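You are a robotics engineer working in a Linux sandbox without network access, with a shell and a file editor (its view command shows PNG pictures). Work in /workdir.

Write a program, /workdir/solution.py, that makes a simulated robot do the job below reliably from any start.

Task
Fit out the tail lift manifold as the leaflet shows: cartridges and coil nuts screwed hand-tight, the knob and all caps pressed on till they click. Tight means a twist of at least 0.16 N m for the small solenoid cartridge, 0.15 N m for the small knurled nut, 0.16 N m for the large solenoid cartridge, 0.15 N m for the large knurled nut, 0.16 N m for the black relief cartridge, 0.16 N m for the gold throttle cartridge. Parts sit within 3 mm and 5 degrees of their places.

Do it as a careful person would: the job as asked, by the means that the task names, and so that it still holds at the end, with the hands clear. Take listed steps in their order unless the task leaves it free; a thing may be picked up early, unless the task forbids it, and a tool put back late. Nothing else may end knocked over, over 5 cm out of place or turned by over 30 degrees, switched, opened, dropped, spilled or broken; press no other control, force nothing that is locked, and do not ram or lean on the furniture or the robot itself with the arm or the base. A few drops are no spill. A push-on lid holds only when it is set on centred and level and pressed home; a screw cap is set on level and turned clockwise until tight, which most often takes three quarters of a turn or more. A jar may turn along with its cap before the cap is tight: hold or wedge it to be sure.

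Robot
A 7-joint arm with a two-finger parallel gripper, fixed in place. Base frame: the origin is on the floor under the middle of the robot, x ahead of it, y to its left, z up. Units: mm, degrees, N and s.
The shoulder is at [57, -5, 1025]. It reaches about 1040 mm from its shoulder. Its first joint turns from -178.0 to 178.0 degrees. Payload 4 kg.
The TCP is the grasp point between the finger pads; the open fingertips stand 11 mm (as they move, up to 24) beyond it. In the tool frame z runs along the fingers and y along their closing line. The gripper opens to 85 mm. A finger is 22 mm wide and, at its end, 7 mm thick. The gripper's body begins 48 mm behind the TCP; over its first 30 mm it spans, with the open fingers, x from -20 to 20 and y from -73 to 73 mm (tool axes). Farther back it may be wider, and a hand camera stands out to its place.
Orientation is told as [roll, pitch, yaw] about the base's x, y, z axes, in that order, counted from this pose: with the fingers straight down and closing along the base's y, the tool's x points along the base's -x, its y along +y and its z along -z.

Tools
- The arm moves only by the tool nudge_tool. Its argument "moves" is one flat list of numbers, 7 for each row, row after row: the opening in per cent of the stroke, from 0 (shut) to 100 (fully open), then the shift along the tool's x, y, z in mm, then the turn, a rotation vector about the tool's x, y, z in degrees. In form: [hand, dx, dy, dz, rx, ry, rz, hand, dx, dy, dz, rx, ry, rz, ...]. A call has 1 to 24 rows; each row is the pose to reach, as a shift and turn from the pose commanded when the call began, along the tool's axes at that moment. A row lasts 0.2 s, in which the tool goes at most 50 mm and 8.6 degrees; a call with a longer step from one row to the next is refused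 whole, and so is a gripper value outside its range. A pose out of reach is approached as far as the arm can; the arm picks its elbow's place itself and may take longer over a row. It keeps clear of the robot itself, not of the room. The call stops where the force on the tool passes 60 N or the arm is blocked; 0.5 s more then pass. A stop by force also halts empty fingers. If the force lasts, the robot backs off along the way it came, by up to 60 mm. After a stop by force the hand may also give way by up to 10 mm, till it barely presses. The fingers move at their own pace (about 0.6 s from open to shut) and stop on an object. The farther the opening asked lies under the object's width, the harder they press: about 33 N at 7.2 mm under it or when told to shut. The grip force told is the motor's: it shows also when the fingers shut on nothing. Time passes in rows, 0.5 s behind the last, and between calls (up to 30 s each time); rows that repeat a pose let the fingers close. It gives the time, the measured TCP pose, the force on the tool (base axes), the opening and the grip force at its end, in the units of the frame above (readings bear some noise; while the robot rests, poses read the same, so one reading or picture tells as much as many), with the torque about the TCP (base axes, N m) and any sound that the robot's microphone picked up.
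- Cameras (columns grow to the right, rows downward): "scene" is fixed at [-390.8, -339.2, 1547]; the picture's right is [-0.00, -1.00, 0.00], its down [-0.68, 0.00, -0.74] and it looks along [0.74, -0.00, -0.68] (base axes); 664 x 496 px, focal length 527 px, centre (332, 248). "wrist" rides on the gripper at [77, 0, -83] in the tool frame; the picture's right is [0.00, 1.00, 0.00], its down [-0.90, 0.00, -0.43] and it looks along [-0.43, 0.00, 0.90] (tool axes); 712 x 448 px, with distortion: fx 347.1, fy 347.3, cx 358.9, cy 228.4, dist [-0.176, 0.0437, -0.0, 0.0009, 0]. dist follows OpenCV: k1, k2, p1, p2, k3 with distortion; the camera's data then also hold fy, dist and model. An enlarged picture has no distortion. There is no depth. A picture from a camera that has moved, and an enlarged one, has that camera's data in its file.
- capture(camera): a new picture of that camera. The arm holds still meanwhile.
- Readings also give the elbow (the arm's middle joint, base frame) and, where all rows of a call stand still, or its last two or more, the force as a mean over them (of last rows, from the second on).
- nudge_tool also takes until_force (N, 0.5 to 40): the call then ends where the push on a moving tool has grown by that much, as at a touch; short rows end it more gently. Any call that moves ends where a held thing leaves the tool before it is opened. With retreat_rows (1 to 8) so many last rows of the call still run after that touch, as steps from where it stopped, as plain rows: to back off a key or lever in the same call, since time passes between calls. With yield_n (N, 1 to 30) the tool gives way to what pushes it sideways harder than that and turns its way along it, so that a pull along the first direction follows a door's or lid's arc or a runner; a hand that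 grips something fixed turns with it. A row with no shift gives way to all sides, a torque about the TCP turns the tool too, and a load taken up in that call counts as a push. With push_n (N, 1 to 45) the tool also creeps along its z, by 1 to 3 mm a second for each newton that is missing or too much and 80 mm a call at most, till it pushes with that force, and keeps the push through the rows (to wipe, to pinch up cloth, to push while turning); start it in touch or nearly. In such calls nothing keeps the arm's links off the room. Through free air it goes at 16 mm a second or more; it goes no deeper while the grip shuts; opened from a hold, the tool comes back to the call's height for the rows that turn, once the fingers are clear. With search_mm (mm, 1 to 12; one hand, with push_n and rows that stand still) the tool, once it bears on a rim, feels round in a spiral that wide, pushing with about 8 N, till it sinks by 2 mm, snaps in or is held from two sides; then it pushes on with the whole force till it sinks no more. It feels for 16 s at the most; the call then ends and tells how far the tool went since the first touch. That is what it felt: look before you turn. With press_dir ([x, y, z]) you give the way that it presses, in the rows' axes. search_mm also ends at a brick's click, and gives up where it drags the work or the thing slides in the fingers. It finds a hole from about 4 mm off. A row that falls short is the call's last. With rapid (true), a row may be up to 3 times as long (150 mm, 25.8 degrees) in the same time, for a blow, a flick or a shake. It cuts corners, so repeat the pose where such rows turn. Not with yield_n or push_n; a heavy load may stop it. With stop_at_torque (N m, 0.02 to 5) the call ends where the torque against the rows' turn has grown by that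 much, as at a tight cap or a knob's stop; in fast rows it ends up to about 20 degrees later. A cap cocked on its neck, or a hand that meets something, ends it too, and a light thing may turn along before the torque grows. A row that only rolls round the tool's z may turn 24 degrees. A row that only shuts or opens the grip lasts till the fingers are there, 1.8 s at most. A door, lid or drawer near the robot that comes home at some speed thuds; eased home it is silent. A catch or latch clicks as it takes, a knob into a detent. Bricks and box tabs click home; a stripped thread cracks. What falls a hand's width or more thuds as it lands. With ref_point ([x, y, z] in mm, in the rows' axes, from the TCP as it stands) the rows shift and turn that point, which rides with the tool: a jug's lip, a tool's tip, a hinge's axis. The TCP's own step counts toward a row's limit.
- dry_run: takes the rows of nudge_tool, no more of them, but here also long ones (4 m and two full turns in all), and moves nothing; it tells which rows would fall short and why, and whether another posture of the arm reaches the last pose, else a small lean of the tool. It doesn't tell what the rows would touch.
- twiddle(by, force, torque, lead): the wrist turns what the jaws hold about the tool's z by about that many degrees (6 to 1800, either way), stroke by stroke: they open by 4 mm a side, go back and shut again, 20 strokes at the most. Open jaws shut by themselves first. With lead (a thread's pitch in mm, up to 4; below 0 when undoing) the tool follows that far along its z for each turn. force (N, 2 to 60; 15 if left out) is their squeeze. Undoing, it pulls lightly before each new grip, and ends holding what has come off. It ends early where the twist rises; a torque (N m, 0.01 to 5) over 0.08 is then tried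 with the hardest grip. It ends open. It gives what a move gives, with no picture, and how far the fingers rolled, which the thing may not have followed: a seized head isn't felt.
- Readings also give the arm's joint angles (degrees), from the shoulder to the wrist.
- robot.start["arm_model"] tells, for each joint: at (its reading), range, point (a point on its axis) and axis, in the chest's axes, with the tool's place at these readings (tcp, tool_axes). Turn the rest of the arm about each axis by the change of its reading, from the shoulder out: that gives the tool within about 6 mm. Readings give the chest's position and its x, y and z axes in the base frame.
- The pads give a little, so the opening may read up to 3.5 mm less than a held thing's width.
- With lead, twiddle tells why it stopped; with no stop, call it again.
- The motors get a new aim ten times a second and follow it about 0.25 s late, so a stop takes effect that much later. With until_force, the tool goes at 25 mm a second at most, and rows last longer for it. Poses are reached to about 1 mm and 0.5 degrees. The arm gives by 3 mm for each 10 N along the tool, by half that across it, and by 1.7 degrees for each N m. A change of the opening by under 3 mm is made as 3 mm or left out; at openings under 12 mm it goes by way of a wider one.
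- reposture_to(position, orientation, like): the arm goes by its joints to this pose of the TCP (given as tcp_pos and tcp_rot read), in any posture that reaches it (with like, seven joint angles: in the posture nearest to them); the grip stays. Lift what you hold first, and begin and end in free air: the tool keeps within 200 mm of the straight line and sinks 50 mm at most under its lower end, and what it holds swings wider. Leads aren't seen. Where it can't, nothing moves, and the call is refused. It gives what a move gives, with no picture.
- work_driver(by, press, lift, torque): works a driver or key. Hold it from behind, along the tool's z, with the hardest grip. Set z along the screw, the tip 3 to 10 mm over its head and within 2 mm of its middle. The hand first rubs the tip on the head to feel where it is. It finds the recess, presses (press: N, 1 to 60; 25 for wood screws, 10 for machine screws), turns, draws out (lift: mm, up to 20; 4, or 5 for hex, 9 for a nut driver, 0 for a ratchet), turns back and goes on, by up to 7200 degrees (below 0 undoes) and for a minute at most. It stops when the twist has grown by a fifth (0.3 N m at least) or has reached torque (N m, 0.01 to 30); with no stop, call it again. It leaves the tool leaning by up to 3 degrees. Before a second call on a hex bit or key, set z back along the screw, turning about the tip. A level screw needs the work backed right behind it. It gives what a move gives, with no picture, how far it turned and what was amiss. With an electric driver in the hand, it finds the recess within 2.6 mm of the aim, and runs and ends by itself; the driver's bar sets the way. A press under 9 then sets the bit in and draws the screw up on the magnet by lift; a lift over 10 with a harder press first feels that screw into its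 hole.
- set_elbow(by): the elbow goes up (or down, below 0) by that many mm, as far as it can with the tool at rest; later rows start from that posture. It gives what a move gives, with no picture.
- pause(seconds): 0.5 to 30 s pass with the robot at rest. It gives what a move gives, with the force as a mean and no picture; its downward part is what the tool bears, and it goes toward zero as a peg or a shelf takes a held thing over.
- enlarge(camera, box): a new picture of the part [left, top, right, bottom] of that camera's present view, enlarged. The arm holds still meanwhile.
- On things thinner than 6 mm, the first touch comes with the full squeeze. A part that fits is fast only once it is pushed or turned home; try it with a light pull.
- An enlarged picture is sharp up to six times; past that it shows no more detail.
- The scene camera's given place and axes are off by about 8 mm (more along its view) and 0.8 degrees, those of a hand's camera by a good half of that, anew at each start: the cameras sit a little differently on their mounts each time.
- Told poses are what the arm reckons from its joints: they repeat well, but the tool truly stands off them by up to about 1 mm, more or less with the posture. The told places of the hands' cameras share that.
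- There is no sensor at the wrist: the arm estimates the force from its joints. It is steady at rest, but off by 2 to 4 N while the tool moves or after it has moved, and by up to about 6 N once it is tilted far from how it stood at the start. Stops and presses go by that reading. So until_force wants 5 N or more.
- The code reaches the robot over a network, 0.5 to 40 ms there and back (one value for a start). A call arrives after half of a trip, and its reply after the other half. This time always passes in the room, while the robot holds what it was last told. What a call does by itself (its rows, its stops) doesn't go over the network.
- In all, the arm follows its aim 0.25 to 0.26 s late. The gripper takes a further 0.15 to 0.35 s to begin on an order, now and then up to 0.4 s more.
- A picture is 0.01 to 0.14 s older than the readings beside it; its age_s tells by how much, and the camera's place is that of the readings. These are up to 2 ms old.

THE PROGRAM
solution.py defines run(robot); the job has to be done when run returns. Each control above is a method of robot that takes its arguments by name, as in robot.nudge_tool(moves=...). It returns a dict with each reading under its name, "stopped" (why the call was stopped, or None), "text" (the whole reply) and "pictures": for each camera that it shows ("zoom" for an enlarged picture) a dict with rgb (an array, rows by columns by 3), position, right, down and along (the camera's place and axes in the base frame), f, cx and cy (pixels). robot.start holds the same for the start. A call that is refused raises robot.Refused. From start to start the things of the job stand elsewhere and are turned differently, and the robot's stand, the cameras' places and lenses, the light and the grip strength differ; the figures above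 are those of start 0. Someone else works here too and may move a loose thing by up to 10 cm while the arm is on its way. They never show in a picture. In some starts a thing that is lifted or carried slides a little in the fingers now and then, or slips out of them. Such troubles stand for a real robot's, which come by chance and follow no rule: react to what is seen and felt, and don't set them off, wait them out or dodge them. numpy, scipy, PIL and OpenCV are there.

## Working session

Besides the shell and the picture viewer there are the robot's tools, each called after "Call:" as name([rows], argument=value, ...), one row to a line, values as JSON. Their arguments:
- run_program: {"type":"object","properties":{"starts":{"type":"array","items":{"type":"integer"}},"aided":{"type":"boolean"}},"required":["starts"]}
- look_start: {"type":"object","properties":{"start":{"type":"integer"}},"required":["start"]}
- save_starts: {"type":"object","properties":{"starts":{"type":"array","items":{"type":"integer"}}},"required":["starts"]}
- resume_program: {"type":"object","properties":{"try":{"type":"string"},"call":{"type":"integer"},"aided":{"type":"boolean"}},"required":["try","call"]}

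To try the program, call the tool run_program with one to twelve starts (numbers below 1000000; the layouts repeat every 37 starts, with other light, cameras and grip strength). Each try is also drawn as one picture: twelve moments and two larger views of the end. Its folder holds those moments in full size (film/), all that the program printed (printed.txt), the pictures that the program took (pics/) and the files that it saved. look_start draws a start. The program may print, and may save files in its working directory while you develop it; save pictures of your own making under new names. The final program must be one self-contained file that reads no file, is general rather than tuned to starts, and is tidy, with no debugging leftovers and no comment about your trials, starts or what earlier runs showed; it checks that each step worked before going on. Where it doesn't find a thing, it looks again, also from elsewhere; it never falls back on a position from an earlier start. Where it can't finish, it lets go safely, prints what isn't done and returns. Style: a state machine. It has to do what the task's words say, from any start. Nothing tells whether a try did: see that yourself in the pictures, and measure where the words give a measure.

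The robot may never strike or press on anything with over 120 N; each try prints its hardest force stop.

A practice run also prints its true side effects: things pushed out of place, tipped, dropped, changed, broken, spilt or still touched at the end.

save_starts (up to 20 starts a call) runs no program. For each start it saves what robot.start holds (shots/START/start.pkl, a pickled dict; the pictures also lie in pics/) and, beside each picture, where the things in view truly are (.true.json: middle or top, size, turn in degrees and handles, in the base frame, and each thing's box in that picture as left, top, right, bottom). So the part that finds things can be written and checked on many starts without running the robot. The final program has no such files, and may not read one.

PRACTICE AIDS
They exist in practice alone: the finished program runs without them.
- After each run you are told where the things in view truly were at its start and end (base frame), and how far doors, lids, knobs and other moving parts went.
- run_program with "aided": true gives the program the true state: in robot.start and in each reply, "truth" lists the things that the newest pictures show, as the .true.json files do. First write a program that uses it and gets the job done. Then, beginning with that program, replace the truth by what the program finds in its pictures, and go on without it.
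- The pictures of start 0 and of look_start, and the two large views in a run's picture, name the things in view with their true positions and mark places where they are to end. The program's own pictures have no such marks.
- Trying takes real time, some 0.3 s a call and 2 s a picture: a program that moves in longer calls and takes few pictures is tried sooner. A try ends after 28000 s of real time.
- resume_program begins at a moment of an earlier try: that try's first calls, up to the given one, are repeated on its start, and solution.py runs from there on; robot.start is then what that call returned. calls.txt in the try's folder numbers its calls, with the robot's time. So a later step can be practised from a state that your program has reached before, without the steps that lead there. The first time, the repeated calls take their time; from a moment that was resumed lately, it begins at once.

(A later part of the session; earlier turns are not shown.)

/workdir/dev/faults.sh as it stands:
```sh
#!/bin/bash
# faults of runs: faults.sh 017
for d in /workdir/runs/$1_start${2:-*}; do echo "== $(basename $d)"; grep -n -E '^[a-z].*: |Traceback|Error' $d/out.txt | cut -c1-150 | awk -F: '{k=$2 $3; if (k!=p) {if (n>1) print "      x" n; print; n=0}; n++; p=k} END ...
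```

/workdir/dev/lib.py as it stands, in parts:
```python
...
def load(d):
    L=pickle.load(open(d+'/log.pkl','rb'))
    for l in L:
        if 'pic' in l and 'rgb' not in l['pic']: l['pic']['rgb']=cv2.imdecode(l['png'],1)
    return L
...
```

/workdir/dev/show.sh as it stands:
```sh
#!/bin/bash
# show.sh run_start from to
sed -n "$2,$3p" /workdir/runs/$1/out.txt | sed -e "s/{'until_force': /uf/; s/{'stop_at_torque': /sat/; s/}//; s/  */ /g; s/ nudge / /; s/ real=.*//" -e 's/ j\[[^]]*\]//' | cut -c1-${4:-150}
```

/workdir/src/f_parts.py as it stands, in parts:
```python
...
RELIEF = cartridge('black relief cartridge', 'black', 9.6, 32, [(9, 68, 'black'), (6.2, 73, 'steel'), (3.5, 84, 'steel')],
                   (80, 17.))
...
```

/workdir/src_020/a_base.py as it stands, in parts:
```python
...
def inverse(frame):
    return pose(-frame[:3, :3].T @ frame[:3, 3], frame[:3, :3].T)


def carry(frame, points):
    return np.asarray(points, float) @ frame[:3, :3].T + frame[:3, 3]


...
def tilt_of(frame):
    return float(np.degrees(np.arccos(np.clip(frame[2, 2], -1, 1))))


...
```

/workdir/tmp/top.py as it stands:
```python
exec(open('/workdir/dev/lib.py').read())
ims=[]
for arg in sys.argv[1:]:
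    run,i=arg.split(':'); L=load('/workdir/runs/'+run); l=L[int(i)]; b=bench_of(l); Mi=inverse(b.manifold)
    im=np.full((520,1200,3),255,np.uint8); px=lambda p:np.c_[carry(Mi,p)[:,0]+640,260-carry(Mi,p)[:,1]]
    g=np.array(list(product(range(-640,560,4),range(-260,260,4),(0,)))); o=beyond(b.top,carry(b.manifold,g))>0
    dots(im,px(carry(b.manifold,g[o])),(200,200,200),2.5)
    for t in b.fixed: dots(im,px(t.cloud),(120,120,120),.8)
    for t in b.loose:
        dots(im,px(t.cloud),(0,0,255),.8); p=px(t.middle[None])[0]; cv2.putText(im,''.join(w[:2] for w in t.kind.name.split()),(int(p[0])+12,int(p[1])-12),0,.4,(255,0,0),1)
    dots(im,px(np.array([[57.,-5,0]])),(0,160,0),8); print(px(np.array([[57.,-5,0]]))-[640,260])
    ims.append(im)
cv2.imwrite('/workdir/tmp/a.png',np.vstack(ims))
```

Call:
run_program(starts=[1,4,5,7,9,11,12,13,14,15,16,17], aided=true)

```text
start 1: the program ran to its end; ended at 1822 s after 758 calls; force stops 0; side effects: none; picture: runs/021_start1/film.png
truly, at the start (base frame, mm): small coil spacer middle [623.0, -28.0, 744.0], turned 23.0 degrees; small valve coil middle [415.0, -249.0, 760.0], turned -109.0 degrees; large coil spacer middle [727.0, -43.0, 744.0], turned -78.0 degrees; large valve coil middle [839.0, -237.0, 765.0], turned -112.0 degrees; small solenoid cartridge middle [655.0, -341.0, 753.0], turned -70.0 degrees; small knurled nut middle [768.0, -191.0, 747.0], turned 139.0 degrees; large solenoid cartridge middle [637.0, -164.0, 758.0], turned 109.0 degrees; large knurled nut middle [408.0, -336.0, 747.0], turned 29.0 degrees; black relief cartridge middle [517.0, -66.0, 757.0], turned -72.0 degrees; gold throttle cartridge middle [671.0, 69.0, 753.0], turned 0.0 degrees; orange tamper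 cap middle [461.0, -205.0, 752.0], turned 163.0 degrees; green throttle knob middle [283.0, -351.0, 749.0], turned -3.0 degrees; red port cap middle [190.0, -728.0, 748.0], turned -10.0 degrees; yellow port cap middle [567.0, -480.0, 748.0], turned 143.0 degrees; yellow port cap middle [162.0, -539.0, 748.0], turned 146.0 degrees; black port cap middle [318.0, -660.0, 748.0], turned -52.0 degrees
truly, at the end (base frame, mm): small valve coil middle [584.0, -323.0, 851.0], turned -135.0 degrees; large valve coil middle [535.0, -372.0, 856.0], turned -135.0 degrees; small solenoid cartridge middle [580.0, -319.0, 828.0], turned 15.0 degrees; small knurled nut middle [580.0, -319.0, 878.0], turned 111.0 degrees; large solenoid cartridge middle [531.0, -369.0, 833.0], turned 76.0 degrees; large knurled nut middle [531.0, -369.0, 888.0], turned -175.0 degrees; black relief cartridge middle [481.0, -418.0, 814.0], turned 118.0 degrees; gold throttle cartridge middle [432.0, -467.0, 807.0], turned 120.0 degrees; orange tamper cap middle [481.0, -418.0, 842.0], turned -133.0 degrees; green throttle knob middle [432.0, -467.0, 838.0], turned 13.0 degrees; yellow port cap middle [520.0, -294.0, 825.0], turned -128.0 degrees; yellow port cap middle [407.0, -407.0, 825.0], turned 130.0 degrees; black port cap middle [464.0, -351.0, 825.0], turned 22.0 degrees; yellow port cap middle [492.0, -323.0, 825.0], turned 65.0 degrees; yellow port cap middle [435.0, -379.0, 825.0], turned 117.0 degrees; blue port cap middle [379.0, -436.0, 825.0], turned 88.0 degrees
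left 0 [] bad 3 ['B1:yellow port cap:[29.1 29.1 -0. ] 0 0', 'A2:yellow port cap:[-27.2 -27.4  -0. ] 0 -0', 'T:blue port cap:unseen'] faults 1 t=1822 real=1614

start 4: the program ran to its end; ended at 1926 s after 799 calls; force stops 0; side effects: none; picture: runs/021_start4/film.png
truly, at the start (base frame, mm): small coil spacer middle [282.0, -289.0, 744.0], turned -146.0 degrees; small valve coil middle [597.0, -30.0, 760.0], turned 58.0 degrees; large coil spacer middle [734.0, -307.0, 744.0], turned 101.0 degrees; large valve coil middle [503.0, -109.0, 765.0], turned 38.0 degrees; small solenoid cartridge middle [751.0, -44.0, 753.0], turned 165.0 degrees; small knurled nut middle [281.0, -203.0, 747.0], turned 9.0 degrees; large solenoid cartridge middle [625.0, -248.0, 758.0], turned 144.0 degrees; large knurled nut middle [416.0, -152.0, 747.0], turned 133.0 degrees; black relief cartridge middle [233.0, -346.0, 757.0], turned -178.0 degrees; gold throttle cartridge middle [503.0, -249.0, 754.0], turned 133.0 degrees; orange tamper cap middle [238.0, -638.0, 752.0], turned 6.0 degrees; green throttle knob middle [215.0, -438.0, 749.0], turned -129.0 degrees; red port cap middle [172.0, -702.0, 748.0], turned -34.0 degrees; yellow port cap middle [281.0, -376.0, 748.0], turned -130.0 degrees; yellow port cap middle [339.0, -607.0, 748.0], turned -147.0 degrees; black port cap middle [23.0, -562.0, 748.0], turned -109.0 degrees
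truly, at the end (base frame, mm): small coil spacer middle [475.0, -354.0, 827.0], turned -117.0 degrees; small valve coil middle [478.0, -358.0, 851.0], turned -135.0 degrees; large valve coil middle [429.0, -407.0, 856.0], turned -134.0 degrees; small solenoid cartridge middle [474.0, -354.0, 828.0], turned 15.0 degrees; small knurled nut middle [474.0, -354.0, 878.0], turned 0.0 degrees; large solenoid cartridge middle [425.0, -404.0, 833.0], turned 137.0 degrees; large knurled nut middle [425.0, -404.0, 888.0], turned 98.0 degrees; black relief cartridge middle [375.0, -453.0, 814.0], turned 120.0 degrees; gold throttle cartridge middle [326.0, -503.0, 807.0], turned -58.0 degrees; orange tamper cap middle [375.0, -453.0, 842.0], turned -152.0 degrees; green throttle knob middle [326.0, -503.0, 838.0], turned -159.0 degrees; red port cap middle [443.0, -301.0, 825.0], turned 40.0 degrees; yellow port cap middle [414.0, -330.0, 825.0], turned -70.0 degrees; yellow port cap middle [330.0, -414.0, 825.0], turned -177.0 degrees; black port cap middle [358.0, -386.0, 825.0], turned -109.0 degrees; yellow port cap middle [386.0, -358.0, 825.0], turned 93.0 degrees
left 0 [] bad 3 ['B1:yellow port cap:[28.9 27.   0. ] 0 0', 'B2:yellow port cap:[29.8 27.8  0. ] 0 -0', 'T:blue port cap:unseen'] faults 1 t=1926 real=1642

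start 5: the program ran to its end; ended at 2037 s after 874 calls; force stops 0; side effects: none; picture: runs/021_start5/film.png
truly, at the start (base frame, mm): small coil spacer middle [293.0, -395.0, 744.0], turned 170.0 degrees; small valve coil middle [616.0, -112.0, 760.0], turned -75.0 degrees; large coil spacer middle [318.0, -343.0, 744.0], turned -51.0 degrees; large valve coil middle [553.0, -449.0, 765.0], turned -159.0 degrees; small solenoid cartridge middle [722.0, -438.0, 753.0], turned -145.0 degrees; small knurled nut middle [718.0, -147.0, 747.0], turned -179.0 degrees; large solenoid cartridge middle [483.0, -303.0, 758.0], turned -69.0 degrees; large knurled nut middle [184.0, -413.0, 747.0], turned 72.0 degrees; black relief cartridge middle [518.0, -161.0, 757.0], turned 23.0 degrees; gold throttle cartridge middle [400.0, -574.0, 753.0], turned 123.0 degrees; orange tamper cap middle [92.0, -729.0, 752.0], turned 108.0 degrees; green throttle knob middle [164.0, -597.0, 749.0], turned -164.0 degrees; red port cap middle [194.0, -649.0, 748.0], turned -2.0 degrees; yellow port cap middle [264.0, -680.0, 748.0], turned 174.0 degrees; yellow port cap middle [163.0, -724.0, 748.0], turned -90.0 degrees; black port cap middle [190.0, -806.0, 748.0], turned 68.0 degrees
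truly, at the end (base frame, mm): small coil spacer middle [475.0, -425.0, 827.0], turned 139.0 degrees; small valve coil middle [478.0, -428.0, 851.0], turned -135.0 degrees; large valve coil middle [428.0, -478.0, 856.0], turned -136.0 degrees; small solenoid cartridge middle [474.0, -425.0, 828.0], turned -45.0 degrees; small knurled nut middle [474.0, -425.0, 878.0], turned 141.0 degrees; large solenoid cartridge middle [425.0, -475.0, 833.0], turned -15.0 degrees; large knurled nut middle [425.0, -475.0, 888.0], turned 76.0 degrees; black relief cartridge middle [375.0, -524.0, 814.0], turned 45.0 degrees; gold throttle cartridge middle [326.0, -574.0, 807.0], turned 30.0 degrees; orange tamper cap middle [375.0, -524.0, 842.0], turned 167.0 degrees; green throttle knob middle [326.0, -574.0, 838.0], turned -150.0 degrees; red port cap middle [443.0, -372.0, 825.0], turned -17.0 degrees; yellow port cap middle [414.0, -400.0, 825.0], turned 145.0 degrees; yellow port cap middle [329.0, -485.0, 825.0], turned -107.0 degrees; yellow port cap middle [386.0, -429.0, 825.0], turned 99.0 degrees; yellow port cap middle [301.0, -513.0, 825.0], turned -148.0 degrees
left 0 [] bad 3 ['B1:yellow port cap:[29.1 28.8 -0. ] 0 -0', 'B2:yellow port cap:[29.1 28.6 -0. ] 0 0', 'T:blue port cap:unseen'] faults 1 t=2037 real=1752

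start 7: the program ran to its end; ended at 1823 s after 737 calls; force stops 0; side effects: none; picture: runs/021_start7/film.png
truly, at the start (base frame, mm): small coil spacer middle [211.0, -372.0, 744.0], turned 3.0 degrees; small valve coil middle [525.0, -3.0, 760.0], turned -102.0 degrees; large coil spacer middle [215.0, -244.0, 744.0], turned 103.0 degrees; large valve coil middle [665.0, -232.0, 765.0], turned -46.0 degrees; small solenoid cartridge middle [771.0, -179.0, 753.0], turned -179.0 degrees; small knurled nut middle [291.0, -241.0, 747.0], turned 82.0 degrees; large solenoid cartridge middle [481.0, -120.0, 758.0], turned -81.0 degrees; large knurled nut middle [377.0, -201.0, 747.0], turned 8.0 degrees; black relief cartridge middle [422.0, -464.0, 757.0], turned 135.0 degrees; gold throttle cartridge middle [514.0, -378.0, 753.0], turned -44.0 degrees; orange tamper cap middle [71.0, -647.0, 752.0], turned -81.0 degrees; green throttle knob middle [154.0, -801.0, 749.0], turned -63.0 degrees; red port cap middle [203.0, -701.0, 748.0], turned -114.0 degrees; yellow port cap middle [112.0, -461.0, 748.0], turned -142.0 degrees; yellow port cap middle [39.0, -516.0, 748.0], turned 110.0 degrees; black port cap middle [57.0, -471.0, 748.0], turned -70.0 degrees
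truly, at the end (base frame, mm): small coil spacer middle [439.0, -319.0, 827.0], turned 35.0 degrees; small valve coil middle [443.0, -323.0, 851.0], turned -135.0 degrees; large valve coil middle [394.0, -372.0, 856.0], turned -135.0 degrees; small solenoid cartridge middle [439.0, -319.0, 828.0], turned -44.0 degrees; small knurled nut middle [439.0, -319.0, 878.0], turned 99.0 degrees; large solenoid cartridge middle [390.0, -368.0, 833.0], turned 135.0 degrees; large knurled nut middle [390.0, -368.0, 888.0], turned -3.0 degrees; black relief cartridge middle [340.0, -418.0, 814.0], turned -98.0 degrees; gold throttle cartridge middle [291.0, -467.0, 807.0], turned -48.0 degrees; orange tamper cap middle [340.0, -418.0, 842.0], turned -168.0 degrees; green throttle knob middle [291.0, -467.0, 838.0], turned -18.0 degrees; red port cap middle [407.0, -266.0, 825.0], turned -38.0 degrees; yellow port cap middle [351.0, -322.0, 825.0], turned -143.0 degrees; yellow port cap middle [266.0, -407.0, 825.0], turned 110.0 degrees; black port cap middle [322.0, -351.0, 825.0], turned -70.0 degrees; yellow port cap middle [294.0, -379.0, 825.0], turned 101.0 degrees
left 0 [] bad 3 ['A1:yellow port cap:[-27.8 -27.2   0. ] 0 -0', 'A2:yellow port cap:[-27.9 -27.4   0. ] 0 -0', 'T:blue port cap:unseen'] faults 0 t=1823 real=1514

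start 9: the program ran to its end; ended at 1803 s after 755 calls; force stops 0; side effects: none; picture: runs/021_start9/film.png
truly, at the start (base frame, mm): small coil spacer middle [535.0, 61.0, 744.0], turned 9.0 degrees; small valve coil middle [460.0, 36.0, 760.0], turned 107.0 degrees; large coil spacer middle [287.0, -87.0, 744.0], turned 45.0 degrees; large valve coil middle [588.0, 111.0, 765.0], turned 119.0 degrees; small solenoid cartridge middle [638.0, 47.0, 753.0], turned 131.0 degrees; small knurled nut middle [591.0, -319.0, 747.0], turned -32.0 degrees; large solenoid cartridge middle [523.0, -60.0, 758.0], turned -94.0 degrees; large knurled nut middle [215.0, -320.0, 747.0], turned 25.0 degrees; black relief cartridge middle [424.0, -107.0, 757.0], turned -132.0 degrees; gold throttle cartridge middle [337.0, -107.0, 753.0], turned -42.0 degrees; orange tamper cap middle [270.0, -290.0, 752.0], turned 84.0 degrees; green throttle knob middle [78.0, -557.0, 749.0], turned -43.0 degrees; red port cap middle [386.0, -486.0, 748.0], turned -105.0 degrees; yellow port cap middle [172.0, -608.0, 748.0], turned 105.0 degrees; yellow port cap middle [-44.0, -540.0, 748.0], turned 96.0 degrees; black port cap middle [97.0, -448.0, 748.0], turned 83.0 degrees
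truly, at the end (base frame, mm): small coil spacer middle [475.0, -284.0, 827.0], turned -5.0 degrees; small valve coil middle [478.0, -287.0, 851.0], turned -135.0 degrees; large valve coil middle [429.0, -337.0, 856.0], turned -135.0 degrees; small solenoid cartridge middle [474.0, -284.0, 828.0], turned -45.0 degrees; large solenoid cartridge middle [425.0, -333.0, 833.0], turned 135.0 degrees; large knurled nut middle [425.0, -333.0, 888.0], turned 49.0 degrees; black relief cartridge middle [375.0, -383.0, 814.0], turned -73.0 degrees; gold throttle cartridge middle [326.0, -432.0, 807.0], turned 105.0 degrees; orange tamper cap middle [375.0, -383.0, 842.0], turned -171.0 degrees; green throttle knob middle [326.0, -432.0, 838.0], turned -13.0 degrees; yellow port cap middle [329.0, -344.0, 825.0], turned 90.0 degrees; yellow port cap middle [301.0, -372.0, 825.0], turned 95.0 degrees; black port cap middle [358.0, -315.0, 825.0], turned 83.0 degrees; yellow port cap middle [414.0, -259.0, 825.0], turned 14.0 degrees; yellow port cap middle [386.0, -287.0, 825.0], turned -104.0 degrees; blue port cap middle [273.0, -400.0, 825.0], turned -5.0 degrees
left 0 [] bad 3 ['A1:yellow port cap:[-86.1 -84.1  -0. ] 0 -0', 'B1:yellow port cap:[-57.8 -55.8  -0. ] 0 -0', 'T:blue port cap:unseen'] faults 0 t=1803 real=1513

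start 11: the program ran to its end; ended at 1879 s after 793 calls; force stops 0; side effects: none; picture: runs/021_start11/film.png
truly, at the start (base frame, mm): small coil spacer middle [810.0, -85.0, 744.0], turned 33.0 degrees; small valve coil middle [597.0, 26.0, 760.0], turned -47.0 degrees; large coil spacer middle [352.0, -127.0, 744.0], turned -150.0 degrees; large valve coil middle [316.0, -323.0, 765.0], turned 60.0 degrees; small solenoid cartridge middle [647.0, -241.0, 753.0], turned -78.0 degrees; small knurled nut middle [425.0, -179.0, 747.0], turned 120.0 degrees; large solenoid cartridge middle [579.0, -108.0, 758.0], turned 36.0 degrees; large knurled nut middle [760.0, -182.0, 747.0], turned 33.0 degrees; black relief cartridge middle [669.0, -4.0, 757.0], turned -63.0 degrees; gold throttle cartridge middle [823.0, -150.0, 753.0], turned 129.0 degrees; orange tamper cap middle [183.0, -330.0, 752.0], turned 1.0 degrees; green throttle knob middle [240.0, -360.0, 749.0], turned 142.0 degrees; red port cap middle [567.0, -339.0, 748.0], turned -124.0 degrees; yellow port cap middle [408.0, -236.0, 748.0], turned 1.0 degrees; yellow port cap middle [297.0, -611.0, 748.0], turned -111.0 degrees; black port cap middle [264.0, -237.0, 748.0], turned 76.0 degrees
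truly, at the end (base frame, mm): small coil spacer middle [545.0, -283.0, 827.0], turned 59.0 degrees; small valve coil middle [549.0, -287.0, 851.0], turned -135.0 degrees; large valve coil middle [499.0, -337.0, 856.0], turned -134.0 degrees; small solenoid cartridge middle [545.0, -284.0, 828.0], turned 16.0 degrees; small knurled nut middle [545.0, -284.0, 878.0], turned 112.0 degrees; large solenoid cartridge middle [496.0, -333.0, 833.0], turned 45.0 degrees; large knurled nut middle [496.0, -333.0, 888.0], turned -14.0 degrees; black relief cartridge middle [446.0, -383.0, 814.0], turned 120.0 degrees; gold throttle cartridge middle [397.0, -432.0, 807.0], turned 90.0 degrees; orange tamper cap middle [446.0, -383.0, 842.0], turned 178.0 degrees; green throttle knob middle [397.0, -432.0, 838.0], turned 156.0 degrees; red port cap middle [513.0, -231.0, 825.0], turned -73.0 degrees; yellow port cap middle [485.0, -259.0, 825.0], turned 61.0 degrees; yellow port cap middle [400.0, -344.0, 825.0], turned -126.0 degrees; black port cap middle [428.0, -315.0, 825.0], turned 119.0 degrees; yellow port cap middle [457.0, -287.0, 825.0], turned 42.0 degrees
left 0 [] bad 3 ['B1:yellow port cap:[28.6 28.9 -0. ] 0 -0', 'B2:yellow port cap:[28.6 28.6 -0. ] 0 0', 'T:blue port cap:unseen'] faults 1 t=1879 real=1612

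start 12: the program ran to its end; ended at 1772 s after 743 calls; force stops 0; side effects: none; picture: runs/021_start12/film.png
truly, at the start (base frame, mm): small coil spacer middle [442.0, 274.0, 744.0], turned -21.0 degrees; small valve coil middle [365.0, 425.0, 760.0], turned 24.0 degrees; large coil spacer middle [594.0, 269.0, 744.0], turned -148.0 degrees; large valve coil middle [382.0, 72.0, 765.0], turned 48.0 degrees; small solenoid cartridge middle [391.0, 184.0, 753.0], turned -166.0 degrees; small knurled nut middle [336.0, -32.0, 747.0], turned 175.0 degrees; large solenoid cartridge middle [581.0, 375.0, 758.0], turned -17.0 degrees; large knurled nut middle [617.0, -59.0, 747.0], turned -65.0 degrees; black relief cartridge middle [309.0, -117.0, 757.0], turned 7.0 degrees; gold throttle cartridge middle [283.0, 201.0, 753.0], turned 85.0 degrees; orange tamper cap middle [610.0, -322.0, 752.0], turned 172.0 degrees; green throttle knob middle [427.0, -433.0, 749.0], turned -37.0 degrees; red port cap middle [299.0, -381.0, 748.0], turned -95.0 degrees; yellow port cap middle [623.0, -191.0, 748.0], turned -178.0 degrees; yellow port cap middle [367.0, -185.0, 748.0], turned -142.0 degrees; black port cap middle [591.0, -386.0, 748.0], turned 179.0 degrees
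truly, at the end (base frame, mm): small coil spacer middle [536.0, 36.0, 827.0], turned -22.0 degrees; small valve coil middle [541.0, 36.0, 851.0], turned -90.0 degrees; large valve coil middle [541.0, -35.0, 856.0], turned -90.0 degrees; small solenoid cartridge middle [536.0, 35.0, 828.0], turned 0.0 degrees; small knurled nut middle [536.0, 35.0, 878.0], turned 160.0 degrees; large solenoid cartridge middle [536.0, -35.0, 833.0], turned -165.0 degrees; large knurled nut middle [536.0, -35.0, 888.0], turned -88.0 degrees; black relief cartridge middle [536.0, -105.0, 814.0], turned 1.0 degrees; gold throttle cartridge middle [536.0, -175.0, 807.0], turned -30.0 degrees; orange tamper cap middle [536.0, -105.0, 842.0], turned -137.0 degrees; green throttle knob middle [536.0, -175.0, 838.0], turned -7.0 degrees; red port cap middle [476.0, 50.0, 825.0], turned 11.0 degrees; yellow port cap middle [476.0, -110.0, 825.0], turned 152.0 degrees; yellow port cap middle [476.0, 10.0, 825.0], turned -36.0 degrees; yellow port cap middle [476.0, -150.0, 825.0], turned 95.0 degrees; blue port cap middle [476.0, -190.0, 825.0], turned -159.0 degrees
left 0 [] bad 3 ['A1:yellow port cap:[  0.1 -40.8  -0. ] 0 -0', 'B2:yellow port cap:[ 0.  39.2 -0. ] 0 -0', 'T:blue port cap:unseen'] faults 1 t=1772 real=1505

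start 13: the program ran to its end; ended at 2025 s after 916 calls; force stops 0; side effects: none; picture: runs/021_start13/film.png
truly, at the start (base frame, mm): small coil spacer middle [674.0, 57.0, 744.0], turned 42.0 degrees; small valve coil middle [561.0, -188.0, 760.0], turned 132.0 degrees; large coil spacer middle [599.0, 21.0, 744.0], turned 176.0 degrees; large valve coil middle [809.0, -74.0, 765.0], turned -59.0 degrees; small solenoid cartridge middle [719.0, 64.0, 753.0], turned 48.0 degrees; small knurled nut middle [504.0, -71.0, 747.0], turned 173.0 degrees; large solenoid cartridge middle [380.0, -200.0, 758.0], turned -46.0 degrees; large knurled nut middle [632.0, -263.0, 747.0], turned -69.0 degrees; black relief cartridge middle [518.0, -236.0, 790.0], turned 149.0 degrees; gold throttle cartridge middle [336.0, -315.0, 753.0], turned -12.0 degrees; orange tamper cap middle [229.0, -558.0, 752.0], turned -33.0 degrees; green throttle knob middle [274.0, -264.0, 749.0], turned -118.0 degrees; red port cap middle [245.0, -485.0, 748.0], turned -9.0 degrees; yellow port cap middle [218.0, -442.0, 748.0], turned 134.0 degrees; yellow port cap middle [146.0, -384.0, 748.0], turned -52.0 degrees; black port cap middle [216.0, -319.0, 748.0], turned 53.0 degrees
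truly, at the end (base frame, mm): small valve coil middle [514.0, -323.0, 851.0], turned -135.0 degrees; large valve coil middle [464.0, -372.0, 856.0], turned -135.0 degrees; small solenoid cartridge middle [510.0, -319.0, 828.0], turned -44.0 degrees; small knurled nut middle [510.0, -319.0, 878.0], turned 142.0 degrees; large solenoid cartridge middle [460.0, -368.0, 833.0], turned 149.0 degrees; large knurled nut middle [460.0, -368.0, 888.0], turned -101.0 degrees; black relief cartridge middle [496.0, -190.0, 757.0], turned -50.0 degrees; gold throttle cartridge middle [361.0, -467.0, 807.0], turned -105.0 degrees; orange tamper cap middle [229.0, -558.0, 752.0], turned -33.0 degrees; green throttle knob middle [361.0, -467.0, 838.0], turned -133.0 degrees; yellow port cap middle [421.0, -322.0, 825.0], turned 178.0 degrees; black port cap middle [393.0, -351.0, 825.0], turned 23.0 degrees; yellow port cap middle [337.0, -407.0, 825.0], turned -65.0 degrees; yellow port cap middle [450.0, -294.0, 825.0], turned -84.0 degrees; blue port cap middle [308.0, -436.0, 825.0], turned -40.0 degrees; manifold leaflet middle [526.0, -621.0, 873.0], turned -122.0 degrees
left 2 ['black relief cartridge at RV'] bad 5 ['A1:yellow port cap:[-28.  -28.3  -0. ] 0 -0', 'B2:yellow port cap:[29.1 27.9 -0. ] 0 0', 'T:blue port cap:unseen'] faults 7 t=2025 real=1916

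start 14: the program ran to its end; ended at 1805 s after 762 calls; force stops 0; side effects: none; picture: runs/021_start14/film.png
truly, at the start (base frame, mm): small coil spacer middle [291.0, -269.0, 744.0], turned 77.0 degrees; small valve coil middle [668.0, -281.0, 760.0], turned 163.0 degrees; large coil spacer middle [340.0, -318.0, 744.0], turned -172.0 degrees; large valve coil middle [412.0, -221.0, 765.0], turned -19.0 degrees; small solenoid cartridge middle [703.0, -110.0, 753.0], turned 32.0 degrees; small knurled nut middle [260.0, -206.0, 747.0], turned 106.0 degrees; large solenoid cartridge middle [543.0, -364.0, 758.0], turned 143.0 degrees; large knurled nut middle [392.0, -135.0, 747.0], turned -39.0 degrees; black relief cartridge middle [441.0, -485.0, 756.0], turned 95.0 degrees; gold throttle cartridge middle [236.0, -336.0, 753.0], turned -60.0 degrees; orange tamper cap middle [88.0, -424.0, 752.0], turned 88.0 degrees; green throttle knob middle [113.0, -660.0, 749.0], turned 60.0 degrees; red port cap middle [91.0, -503.0, 748.0], turned 144.0 degrees; yellow port cap middle [100.0, -604.0, 748.0], turned -76.0 degrees; yellow port cap middle [213.0, -444.0, 748.0], turned -53.0 degrees; black port cap middle [175.0, -627.0, 748.0], turned 60.0 degrees
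truly, at the end (base frame, mm): small coil spacer middle [439.0, -390.0, 827.0], turned 45.0 degrees; small valve coil middle [443.0, -393.0, 851.0], turned -135.0 degrees; large valve coil middle [393.0, -443.0, 856.0], turned -136.0 degrees; small solenoid cartridge middle [439.0, -390.0, 828.0], turned -45.0 degrees; small knurled nut middle [439.0, -390.0, 878.0], turned 98.0 degrees; large solenoid cartridge middle [390.0, -439.0, 833.0], turned 45.0 degrees; large knurled nut middle [390.0, -439.0, 888.0], turned -97.0 degrees; black relief cartridge middle [340.0, -489.0, 814.0], turned 121.0 degrees; gold throttle cartridge middle [291.0, -538.0, 807.0], turned 45.0 degrees; orange tamper cap middle [340.0, -489.0, 842.0], turned 163.0 degrees; green throttle knob middle [291.0, -538.0, 838.0], turned 91.0 degrees; red port cap middle [407.0, -337.0, 825.0], turned -126.0 degrees; yellow port cap middle [351.0, -393.0, 825.0], turned -91.0 degrees; yellow port cap middle [379.0, -365.0, 825.0], turned -114.0 degrees; black port cap middle [322.0, -422.0, 825.0], turned 45.0 degrees; yellow port cap middle [294.0, -450.0, 825.0], turned 143.0 degrees
left 0 [] bad 3 ['A2:yellow port cap:[56.4 55.2 -0. ] 0 0', 'B2:yellow port cap:[84.6 83.5 -0. ] 0 0', 'T:blue port cap:unseen'] faults 0 t=1805 real=1579

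start 15: the program ran to its end; ended at 1888 s after 785 calls; force stops 0; side effects: none; picture: runs/021_start15/film.png
truly, at the start (base frame, mm): small coil spacer middle [572.0, -199.0, 744.0], turned -107.0 degrees; small valve coil middle [458.0, -174.0, 760.0], turned -148.0 degrees; large coil spacer middle [638.0, -164.0, 744.0], turned -67.0 degrees; large valve coil middle [691.0, -313.0, 765.0], turned -83.0 degrees; small solenoid cartridge middle [523.0, -141.0, 753.0], turned -45.0 degrees; small knurled nut middle [589.0, -457.0, 747.0], turned -67.0 degrees; large solenoid cartridge middle [687.0, -81.0, 758.0], turned 90.0 degrees; large knurled nut middle [637.0, 73.0, 747.0], turned 4.0 degrees; black relief cartridge middle [817.0, -235.0, 757.0], turned 135.0 degrees; gold throttle cartridge middle [387.0, -222.0, 753.0], turned 33.0 degrees; orange tamper cap middle [318.0, -709.0, 752.0], turned -46.0 degrees; green throttle knob middle [249.0, -523.0, 749.0], turned -112.0 degrees; red port cap middle [286.0, -602.0, 748.0], turned -129.0 degrees; yellow port cap middle [139.0, -563.0, 748.0], turned 173.0 degrees; yellow port cap middle [79.0, -515.0, 748.0], turned 71.0 degrees; black port cap middle [350.0, -375.0, 748.0], turned -162.0 degrees
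truly, at the end (base frame, mm): small coil spacer middle [545.0, -354.0, 827.0], turned -107.0 degrees; small valve coil middle [549.0, -358.0, 851.0], turned -134.0 degrees; large valve coil middle [499.0, -407.0, 856.0], turned -135.0 degrees; small solenoid cartridge middle [545.0, -354.0, 828.0], turned 151.0 degrees; small knurled nut middle [545.0, -354.0, 878.0], turned -65.0 degrees; large solenoid cartridge middle [496.0, -404.0, 833.0], turned 45.0 degrees; large knurled nut middle [496.0, -404.0, 888.0], turned -56.0 degrees; black relief cartridge middle [446.0, -453.0, 814.0], turned 16.0 degrees; gold throttle cartridge middle [397.0, -503.0, 807.0], turned 135.0 degrees; orange tamper cap middle [446.0, -453.0, 842.0], turned -133.0 degrees; green throttle knob middle [397.0, -503.0, 838.0], turned -97.0 degrees; red port cap middle [513.0, -301.0, 825.0], turned -55.0 degrees; yellow port cap middle [372.0, -443.0, 825.0], turned 71.0 degrees; black port cap middle [428.0, -386.0, 825.0], turned 155.0 degrees; yellow port cap middle [457.0, -358.0, 825.0], turned -19.0 degrees; yellow port cap middle [485.0, -330.0, 825.0], turned -3.0 degrees
left 0 [] bad 6 ['A1:yellow port cap:[-84.6 -86.6   0. ] 0 -0', 'B1:yellow port cap:[-56.4 -58.3   0. ] 0 -0', 'T:blue port cap:unseen'] faults 0 t=1888 real=1605

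start 16: the program ran to its end; ended at 1736 s after 719 calls; force stops 0; side effects: none; picture: runs/021_start16/film.png
truly, at the start (base frame, mm): small coil spacer middle [243.0, -217.0, 744.0], turned -50.0 degrees; small valve coil middle [754.0, -173.0, 760.0], turned -132.0 degrees; large coil spacer middle [668.0, -6.0, 744.0], turned 58.0 degrees; large valve coil middle [727.0, -292.0, 765.0], turned 155.0 degrees; small solenoid cartridge middle [609.0, 132.0, 753.0], turned 141.0 degrees; small knurled nut middle [378.0, -77.0, 747.0], turned -60.0 degrees; large solenoid cartridge middle [523.0, -47.0, 758.0], turned 162.0 degrees; large knurled nut middle [320.0, -229.0, 747.0], turned -176.0 degrees; black relief cartridge middle [682.0, 56.0, 757.0], turned -133.0 degrees; gold throttle cartridge middle [774.0, 5.0, 753.0], turned -155.0 degrees; orange tamper cap middle [186.0, -490.0, 752.0], turned -113.0 degrees; green throttle knob middle [210.0, -647.0, 749.0], turned 32.0 degrees; red port cap middle [86.0, -592.0, 748.0], turned -108.0 degrees; yellow port cap middle [134.0, -389.0, 748.0], turned 102.0 degrees; yellow port cap middle [263.0, -295.0, 748.0], turned -39.0 degrees; black port cap middle [233.0, -268.0, 748.0], turned 171.0 degrees
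truly, at the end (base frame, mm): small coil spacer middle [475.0, -284.0, 827.0], turned -21.0 degrees; small valve coil middle [478.0, -287.0, 851.0], turned -134.0 degrees; large valve coil middle [429.0, -337.0, 856.0], turned -134.0 degrees; small solenoid cartridge middle [474.0, -284.0, 828.0], turned -44.0 degrees; small knurled nut middle [474.0, -284.0, 878.0], turned -89.0 degrees; large solenoid cartridge middle [425.0, -333.0, 833.0], turned 151.0 degrees; large knurled nut middle [425.0, -333.0, 888.0], turned -172.0 degrees; black relief cartridge middle [375.0, -383.0, 814.0], turned -59.0 degrees; gold throttle cartridge middle [326.0, -432.0, 807.0], turned 89.0 degrees; orange tamper cap middle [375.0, -383.0, 842.0], turned -137.0 degrees; green throttle knob middle [326.0, -432.0, 838.0], turned 47.0 degrees; red port cap middle [443.0, -231.0, 825.0], turned -17.0 degrees; yellow port cap middle [386.0, -287.0, 825.0], turned 177.0 degrees; yellow port cap middle [414.0, -259.0, 825.0], turned 21.0 degrees; black port cap middle [358.0, -315.0, 825.0], turned 142.0 degrees; yellow port cap middle [330.0, -344.0, 825.0], turned -71.0 degrees
left 0 [] bad 3 ['A2:yellow port cap:[57.4 56.1 -0. ] 0 -0', 'B2:yellow port cap:[85.6 84.4 -0. ] 0 -0', 'T:blue port cap:unseen'] faults 0 t=1736 real=1475

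start 17: the program ran to its end; ended at 1972 s after 855 calls; force stops 0; side effects: none; picture: runs/021_start17/film.png
truly, at the start (base frame, mm): small coil spacer middle [431.0, 355.0, 744.0], turned 7.0 degrees; small valve coil middle [453.0, 468.0, 760.0], turned -20.0 degrees; large coil spacer middle [709.0, 276.0, 744.0], turned -101.0 degrees; large valve coil middle [379.0, 259.0, 765.0], turned 113.0 degrees; small solenoid cartridge middle [668.0, 161.0, 753.0], turned 138.0 degrees; small knurled nut middle [350.0, 168.0, 747.0], turned -62.0 degrees; large solenoid cartridge middle [625.0, 409.0, 758.0], turned -177.0 degrees; large knurled nut middle [451.0, 171.0, 747.0], turned 58.0 degrees; black relief cartridge middle [743.0, 452.0, 757.0], turned -156.0 degrees; gold throttle cartridge middle [524.0, 285.0, 753.0], turned 142.0 degrees; orange tamper cap middle [362.0, -238.0, 752.0], turned 145.0 degrees; green throttle knob middle [435.0, -157.0, 749.0], turned 173.0 degrees; red port cap middle [487.0, -119.0, 748.0], turned 31.0 degrees; yellow port cap middle [412.0, -87.0, 748.0], turned -19.0 degrees; yellow port cap middle [650.0, 78.0, 748.0], turned 97.0 degrees; black port cap middle [360.0, 107.0, 748.0], turned -42.0 degrees
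truly, at the end (base frame, mm): small coil spacer middle [586.0, 185.0, 827.0], turned -7.0 degrees; small valve coil middle [591.0, 185.0, 851.0], turned -90.0 degrees; large valve coil middle [591.0, 115.0, 856.0], turned -90.0 degrees; small solenoid cartridge middle [586.0, 185.0, 828.0], turned -165.0 degrees; small knurled nut middle [586.0, 185.0, 878.0], turned -92.0 degrees; large solenoid cartridge middle [586.0, 115.0, 833.0], turned -165.0 degrees; large knurled nut middle [586.0, 115.0, 888.0], turned 55.0 degrees; black relief cartridge middle [586.0, 45.0, 814.0], turned 60.0 degrees; gold throttle cartridge middle [586.0, -25.0, 807.0], turned 132.0 degrees; orange tamper cap middle [586.0, 45.0, 842.0], turned -83.0 degrees; green throttle knob middle [586.0, -25.0, 838.0], turned -158.0 degrees; red port cap middle [526.0, 200.0, 825.0], turned 47.0 degrees; yellow port cap middle [526.0, 120.0, 825.0], turned 41.0 degrees; yellow port cap middle [526.0, 160.0, 825.0], turned 139.0 degrees; black port cap middle [526.0, 80.0, 825.0], turned -13.0 degrees; yellow port cap middle [526.0, 40.0, 825.0], turned -45.0 degrees
left 0 [] bad 3 ['A2:yellow port cap:[ 1.  80.2  0. ] 0 0', 'B2:yellow port cap:[  1.  120.2   0. ] 0 0', 'T:blue port cap:unseen'] faults 1 t=1972 real=1782
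```

```bash
cd /workdir; dev/faults.sh 021 | cut -c1-200; grep -h 'verdict' runs/021_start15/out.txt | cut -c1-100 | grep -v 'port cap'
```

```text
== 021_start1
348:gold throttle cartridge at FC: the gold throttle cartridge has slipped out of the fingers
== 021_start11
64:red port cap at P: the red port cap is not between the fingers
== 021_start12
262:yellow port cap at B2: the yellow port cap is not between the fingers
== 021_start13
64:red port cap at P: the red port cap is not between the fingers
389:gold throttle cartridge at FC: the gold throttle cartridge has slipped out of the fingers
480:black relief cartridge at RV: the black relief cartridge lies where the hand cannot get at it
      x3
616:black relief cartridge at RV: the black relief cartridge is not to be found
      x2
== 021_start14
== 021_start15
== 021_start16
== 021_start17
103:yellow port cap at A1: the yellow port cap is not between the fingers
== 021_start4
300:blue port cap at T: the blue port cap is not between the fingers
== 021_start5
752:large solenoid cartridge at SV2: the large solenoid cartridge is not on its place
== 021_start7
== 021_start9
  verdict gold throttle cartridge at FC [1.24 2.15 0.  ] 0 -0.0 135.0
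  verdict black relief cartridge at RV [1.24 1.56 0.  ] 0 0.0 16.0
  verdict small solenoid cartridge at SV1 [1.23 1.79 0.  ] 0 -0.0 151.0
  verdict large solenoid cartridge at SV2 [1.24 2.38 0.  ] 0 0.0 45.0
  verdict small coil spacer at SV1 [1.23 1.79 0.5 ] 0 0.0 -107.0
  verdict large coil spacer at SV2 [1.24 2.38 0.5 ] 0 0.0 -48.0
  verdict small valve coil at SV1 [1.24 2.   0.  ] 0 0.9 -134.0
  verdict large valve coil at SV2 [1.24 1.18 0.  ] 0 -0.1 -135.0
  verdict small knurled nut at SV1 [ 1.23  1.79 -0.5 ] 0 0.0 -65.0
  verdict large knurled nut at SV2 [ 1.24  2.38 -0.5 ] 0 0.0 -56.0
  verdict orange tamper cap at RV [1.24 1.56 0.15] 0 0.0 -133.0
  verdict green throttle knob at FC [1.24 2.15 0.  ] 0 0.0 -97.0
```

```bash
cd /workdir && n=$(grep -n 'CHOOSE black relief' runs/021_start13/out.txt | head -1 | cut -d: -f1); dev/show.sh 021_start13 $n $((n+110)) 160 | grep -v -E '^ lane|pause|^ fit sighted'
```

```text
CHOOSE black relief cartridge at RV t=573
MAKE_ROOM black relief cartridge at RV t=573
SHOVE black relief cartridge at RV t=573
black relief cartridge at RV: the black relief cartridge lies where the hand cannot get at it
RECOVER black relief cartridge at RV t=573
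 c315 585s n4 p[104.49 25.4 105.2 ] w85.1 F[-1.8 -0.7 -2.6] T-0.11 
CHOOSE black relief cartridge at RV t=585
SEEK black relief cartridge at RV t=585
 c316 586s n1 p[104.77 25.26 105.1 ] w85.1 F[-1.9 -1. -2.6] T-0.12 
 c317 589s n10 p[ -3.61 197.88 138.7 ] w85.1 F[ 0.3 1.2 -1.7] T-0.07 
 pic 87
 c320 593s n13 p[-154.37 204.26 141.5 ] w85.1 F[-1.8 1. 1.5] T0.27 
 pic 88
 c323 601s n11 p[-420.82 -3.18 222.6 ] w85.1 F[-0.4 0.5 -0.3] T0.06 
 pic 89
 c326 604s n8 p[-219.65 -3.84 223.1 ] w85.1 F[-0.6 0.6 0.2] T0.12 
 pic 90
 c329 608s n8 p[ 0.82 -3.72 224.1 ] w85.1 F[0.2 1.7 0.7] T0.03 
 pic 91
 c332 611s n8 p[200.51 -3.6 222.8 ] w85.1 F[ 2. 0.3 -1.1] T0.07 
 pic 92
 c335 614s n7 p[380.47 -3.55 223. ] w85.1 F[-1. 2.9 0.3] T0.19 
 pic 93
CHOOSE black relief cartridge at RV t=615
MAKE_ROOM black relief cartridge at RV t=615
SHOVE black relief cartridge at RV t=615
black relief cartridge at RV: the black relief cartridge lies where the hand cannot get at it
RECOVER black relief cartridge at RV t=615
 c338 630s n4 p[379.62 -3.69 253.8 ] w85.1 F[-0.4 0.1 -1.8] T0.1 
CHOOSE black relief cartridge at RV t=630
SEEK black relief cartridge at RV t=630
 c339 630s n1 p[379.83 -3.62 253.6 ] w85.1 F[-0.3 0.2 -1.8] T0.1 
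 c340 634s n13 p[ 13.64 183.03 128.6 ] w85.1 F[-0.5 0.7 0.6] T0.13 
 pic 94
 c343 638s n13 p[-133.29 212.74 142. ] w85.1 F[-1. 1.8 2.7] T0.06 
 pic 95
 c346 642s n11 p[-419.91 -3.39 223.7 ] w85.1 F[-0.4 -0.6 1.1] T0.2 
 pic 96
 c349 645s n8 p[-219.65 -3.7 223.9 ] w85.1 F[-0.8 2.2 -0.5] T0.17 
 pic 97
 c352 649s n8 p[ 0.61 -4.36 224.1 ] w85.1 F[ 1.9 1.1 -1.5] T0.04 
 pic 98
 c355 652s n8 p[200.16 -3.67 224.1 ] w85.1 F[-0.1 2.1 -0.1] T-0.02 
 pic 99
 c358 655s n7 p[380.19 -3.97 223.2 ] w85.1 F[1.5 1.1 0.1] T-0.11 
 pic 100
CHOOSE black relief cartridge at RV t=656
MAKE_ROOM black relief cartridge at RV t=656
SHOVE black relief cartridge at RV t=656
black relief cartridge at RV: the black relief cartridge lies where the hand cannot get at it
RECOVER black relief cartridge at RV t=656
 c361 673s n4 p[380.11 -3.9 254.2 ] w85.1 F[ 0.7 1.7 -1.6] T0.0 
CHOOSE black relief cartridge at RV t=673
SEEK black relief cartridge at RV t=673
 c362 673s n1 p[380.04 -3.83 253.5 ] w85.1 F[ 0.9 1.6 -1.6] T0.0 
 c363 676s n13 p[ 11.45 182.25 128.7 ] w85.1 F[-2.2 1.3 -1. ] T0.01 
 pic 101
 c366 680s n11 p[-138.81 211.61 141.4 ] w85.1 F[-1.2 0.3 0.5] T0.09 
 pic 102
 c369 686s n11 p[-419.76 -5.8 222.7 ] w85.1 F[-1.9 0.2 -1.5] T0.27 
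 pic 103
 c372 690s n8 p[-219.58 -3.06 223.8 ] w85.1 F[-1.5 1.6 0.3] T0.18 
 pic 104
 c375 693s n8 p[ 0.4 -2.16 224.2 ] w85.1 F[-0.7 1.6 -0.4] T0.04 
 pic 105
 c378 696s n8 p[199.87 -3.81 223.6 ] w85.1 F[-0.8 0.1 -0.1] T0.23 
 pic 106
 c381 699s n7 p[380.26 -4.47 224.1 ] w85.1 F[ 1. 2.5 -0.6] T-0.05 
 pic 107
 c384 713s n22 p[-420.06 -154.01 223.4 ] w85.1 F[-0.2 1.4 0.3] T-0.11 
 pic 108
 c387 716s n8 p[-219.39 -154.31 222.9 ] w85.1 F[-0.8 1. 0.1] T0.28 
 pic 109
 c390 719s n8 p[ 0.24 -153.49 223.7 ] w85.1 F[-0.4 1.3 -0.8] T0.03 
 pic 110
 c393 722s n8 p[ 200.42 -154.85 224.4 ] w85.1 F[0.7 3.6 0.3] T-0.01 
 pic 111
 c396 726s n11 p[ 379.82 -153.81 224. ] w85.1 F[1.1 2.2 0.2] T0.08 
 pic 112
 c399 733s n23 p[363.3 135.68 218.3 ] w85.1 F[-0.2 2.3 -0.3] T0.01 
 pic 113
 c402 740s n24 p[112.84 136.42 480.7 ] w85.1 F[-0.7 0.9 0.3] T0.1 
 c403 742s n8 p[200.17 165.89 223.9 ] w85.1 F[-0.9 2.8 0.6] T0.05 
```

```bash
cd /workdir && export OMP_NUM_THREADS=1 OPENBLAS_NUM_THREADS=1 && dev/show.sh 021_start13 52 72 130 | sed 's/ F\[.*//'; python - <<'EOF'
exec(open('/workdir/dev/lib.py').read())
L=load('/workdir/runs/021_start13'); Mi=inverse(L[20]['M']); last=None
for i,l in enumerate(L):
    t=[(t['centre'],t['tilt']) for t in l['truth'] or [] if t['name']==RELIEF.name]; b=[(carry(Mi,carry(f,RELIEF.shape.middle)).round().tolist(),round(tilt_of(f))) for n,f in l['loose'] or [] if n==RELIEF.name]
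    cur=(t and (carry(Mi,t[0][0]).round().tolist(),t[0][1]),b)
    if t and (last is None or np.abs(np.subtract(cur[0][0],last[0][0])).max()>3 or len(b)!=len(last[1]) or b and np.abs(np.subtract(b[0][0],last[1][0][0])).max()>5): print(i,l['tag'],l['t'],cur); last=cur
EOF
T=1 W=400 C=3 python dev/pics.py tmp/a.png 021_start13:0,1,2,88,90,91 | cut -c1-100; python tmp/top.py 021_start13:87 && cp tmp/a.png tmp/b.png;  W=400 C=3 python dev/pics.py tmp/a.png 021_start13:0,1,2,88,90,91
```

```text
APPROACH red port cap at P t=70
 c47 105s n24 p[199.45 -43.83 25.7 ] w70.0
 c48 106s pause n0 p[199.45 -43.98 25.7 ] w70.0
 pic 15
 pic 16
 fit settle/approach [-0.05 -0. 0.26 0. 0. 0. ] share 1.00
TAKE red port cap at P t=106
 c51 109s n1 p[199.45 -43.98 25.6 ] w40.0
 c52 110s n4 p[199.37 -43.62 -4.2 ] w40.0
 c53 112s n7 uf8 p[199.44 -44.68 -37.1 ] w40.0
 pic 17
 fit settle/take [0.92 2.04 0.01 0. 0. 0. ] share 0.12
red port cap at P: the red port cap is not between the fingers
RECOVER red port cap at P t=112
 c55 114s n6 p[199.23 -44.75 24.7 ] w40.3
CHOOSE red port cap at P t=114
SEEK red port cap at P t=114
 c56 115s n1 p[199.37 -44.33 24.6 ] w85.1
 c57 118s n10 p[252.76 -73.4 153.4 ] w85.1
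 c58 119s pause n0 p[252.69 -73.33 153.1 ] w85.1
 pic 18
0 locate 11.3 (([-170.0, -26.0, -18.0], 0), [])
15 approach 106.4 (([-170.0, -26.0, -18.0], 0), [([-73.0, 283.0, -45.0], 71)])
87 seek 589.7 (([-170.0, -26.0, -18.0], 0), [])
183 approach 1372.8 (([-170.0, -26.0, -18.0], 0), [([-181.0, -17.0, -52.0], 91)])
185 carry_over 1393.8 (([-225.0, -81.0, -51.0], 80), [([-181.0, -17.0, -52.0], 91)])
192 carry_over 1437.1 (([-187.0, -74.0, -51.0], 80), [([-181.0, -17.0, -52.0], 91)])
206 approach 1494.3 (([-187.0, -74.0, -51.0], 80), [([-187.0, -75.0, -51.0], 79)])
88 black relief cartridge belief [ 668.54 -522.41  762.54] [([518.0, -236.0, 790.0], 149.0, 0)]
90 black relief cartridge belief [ 668.54 -522.41  762.54] [([518.0, -236.0, 790.0], 149.0, 0)]
91 black relief cartridge belief [ 668.54 -522.41  762.54] [([518.0, -236.0, 790.0], 149.0, 0)]
[[ -7.01 515.66]]
```

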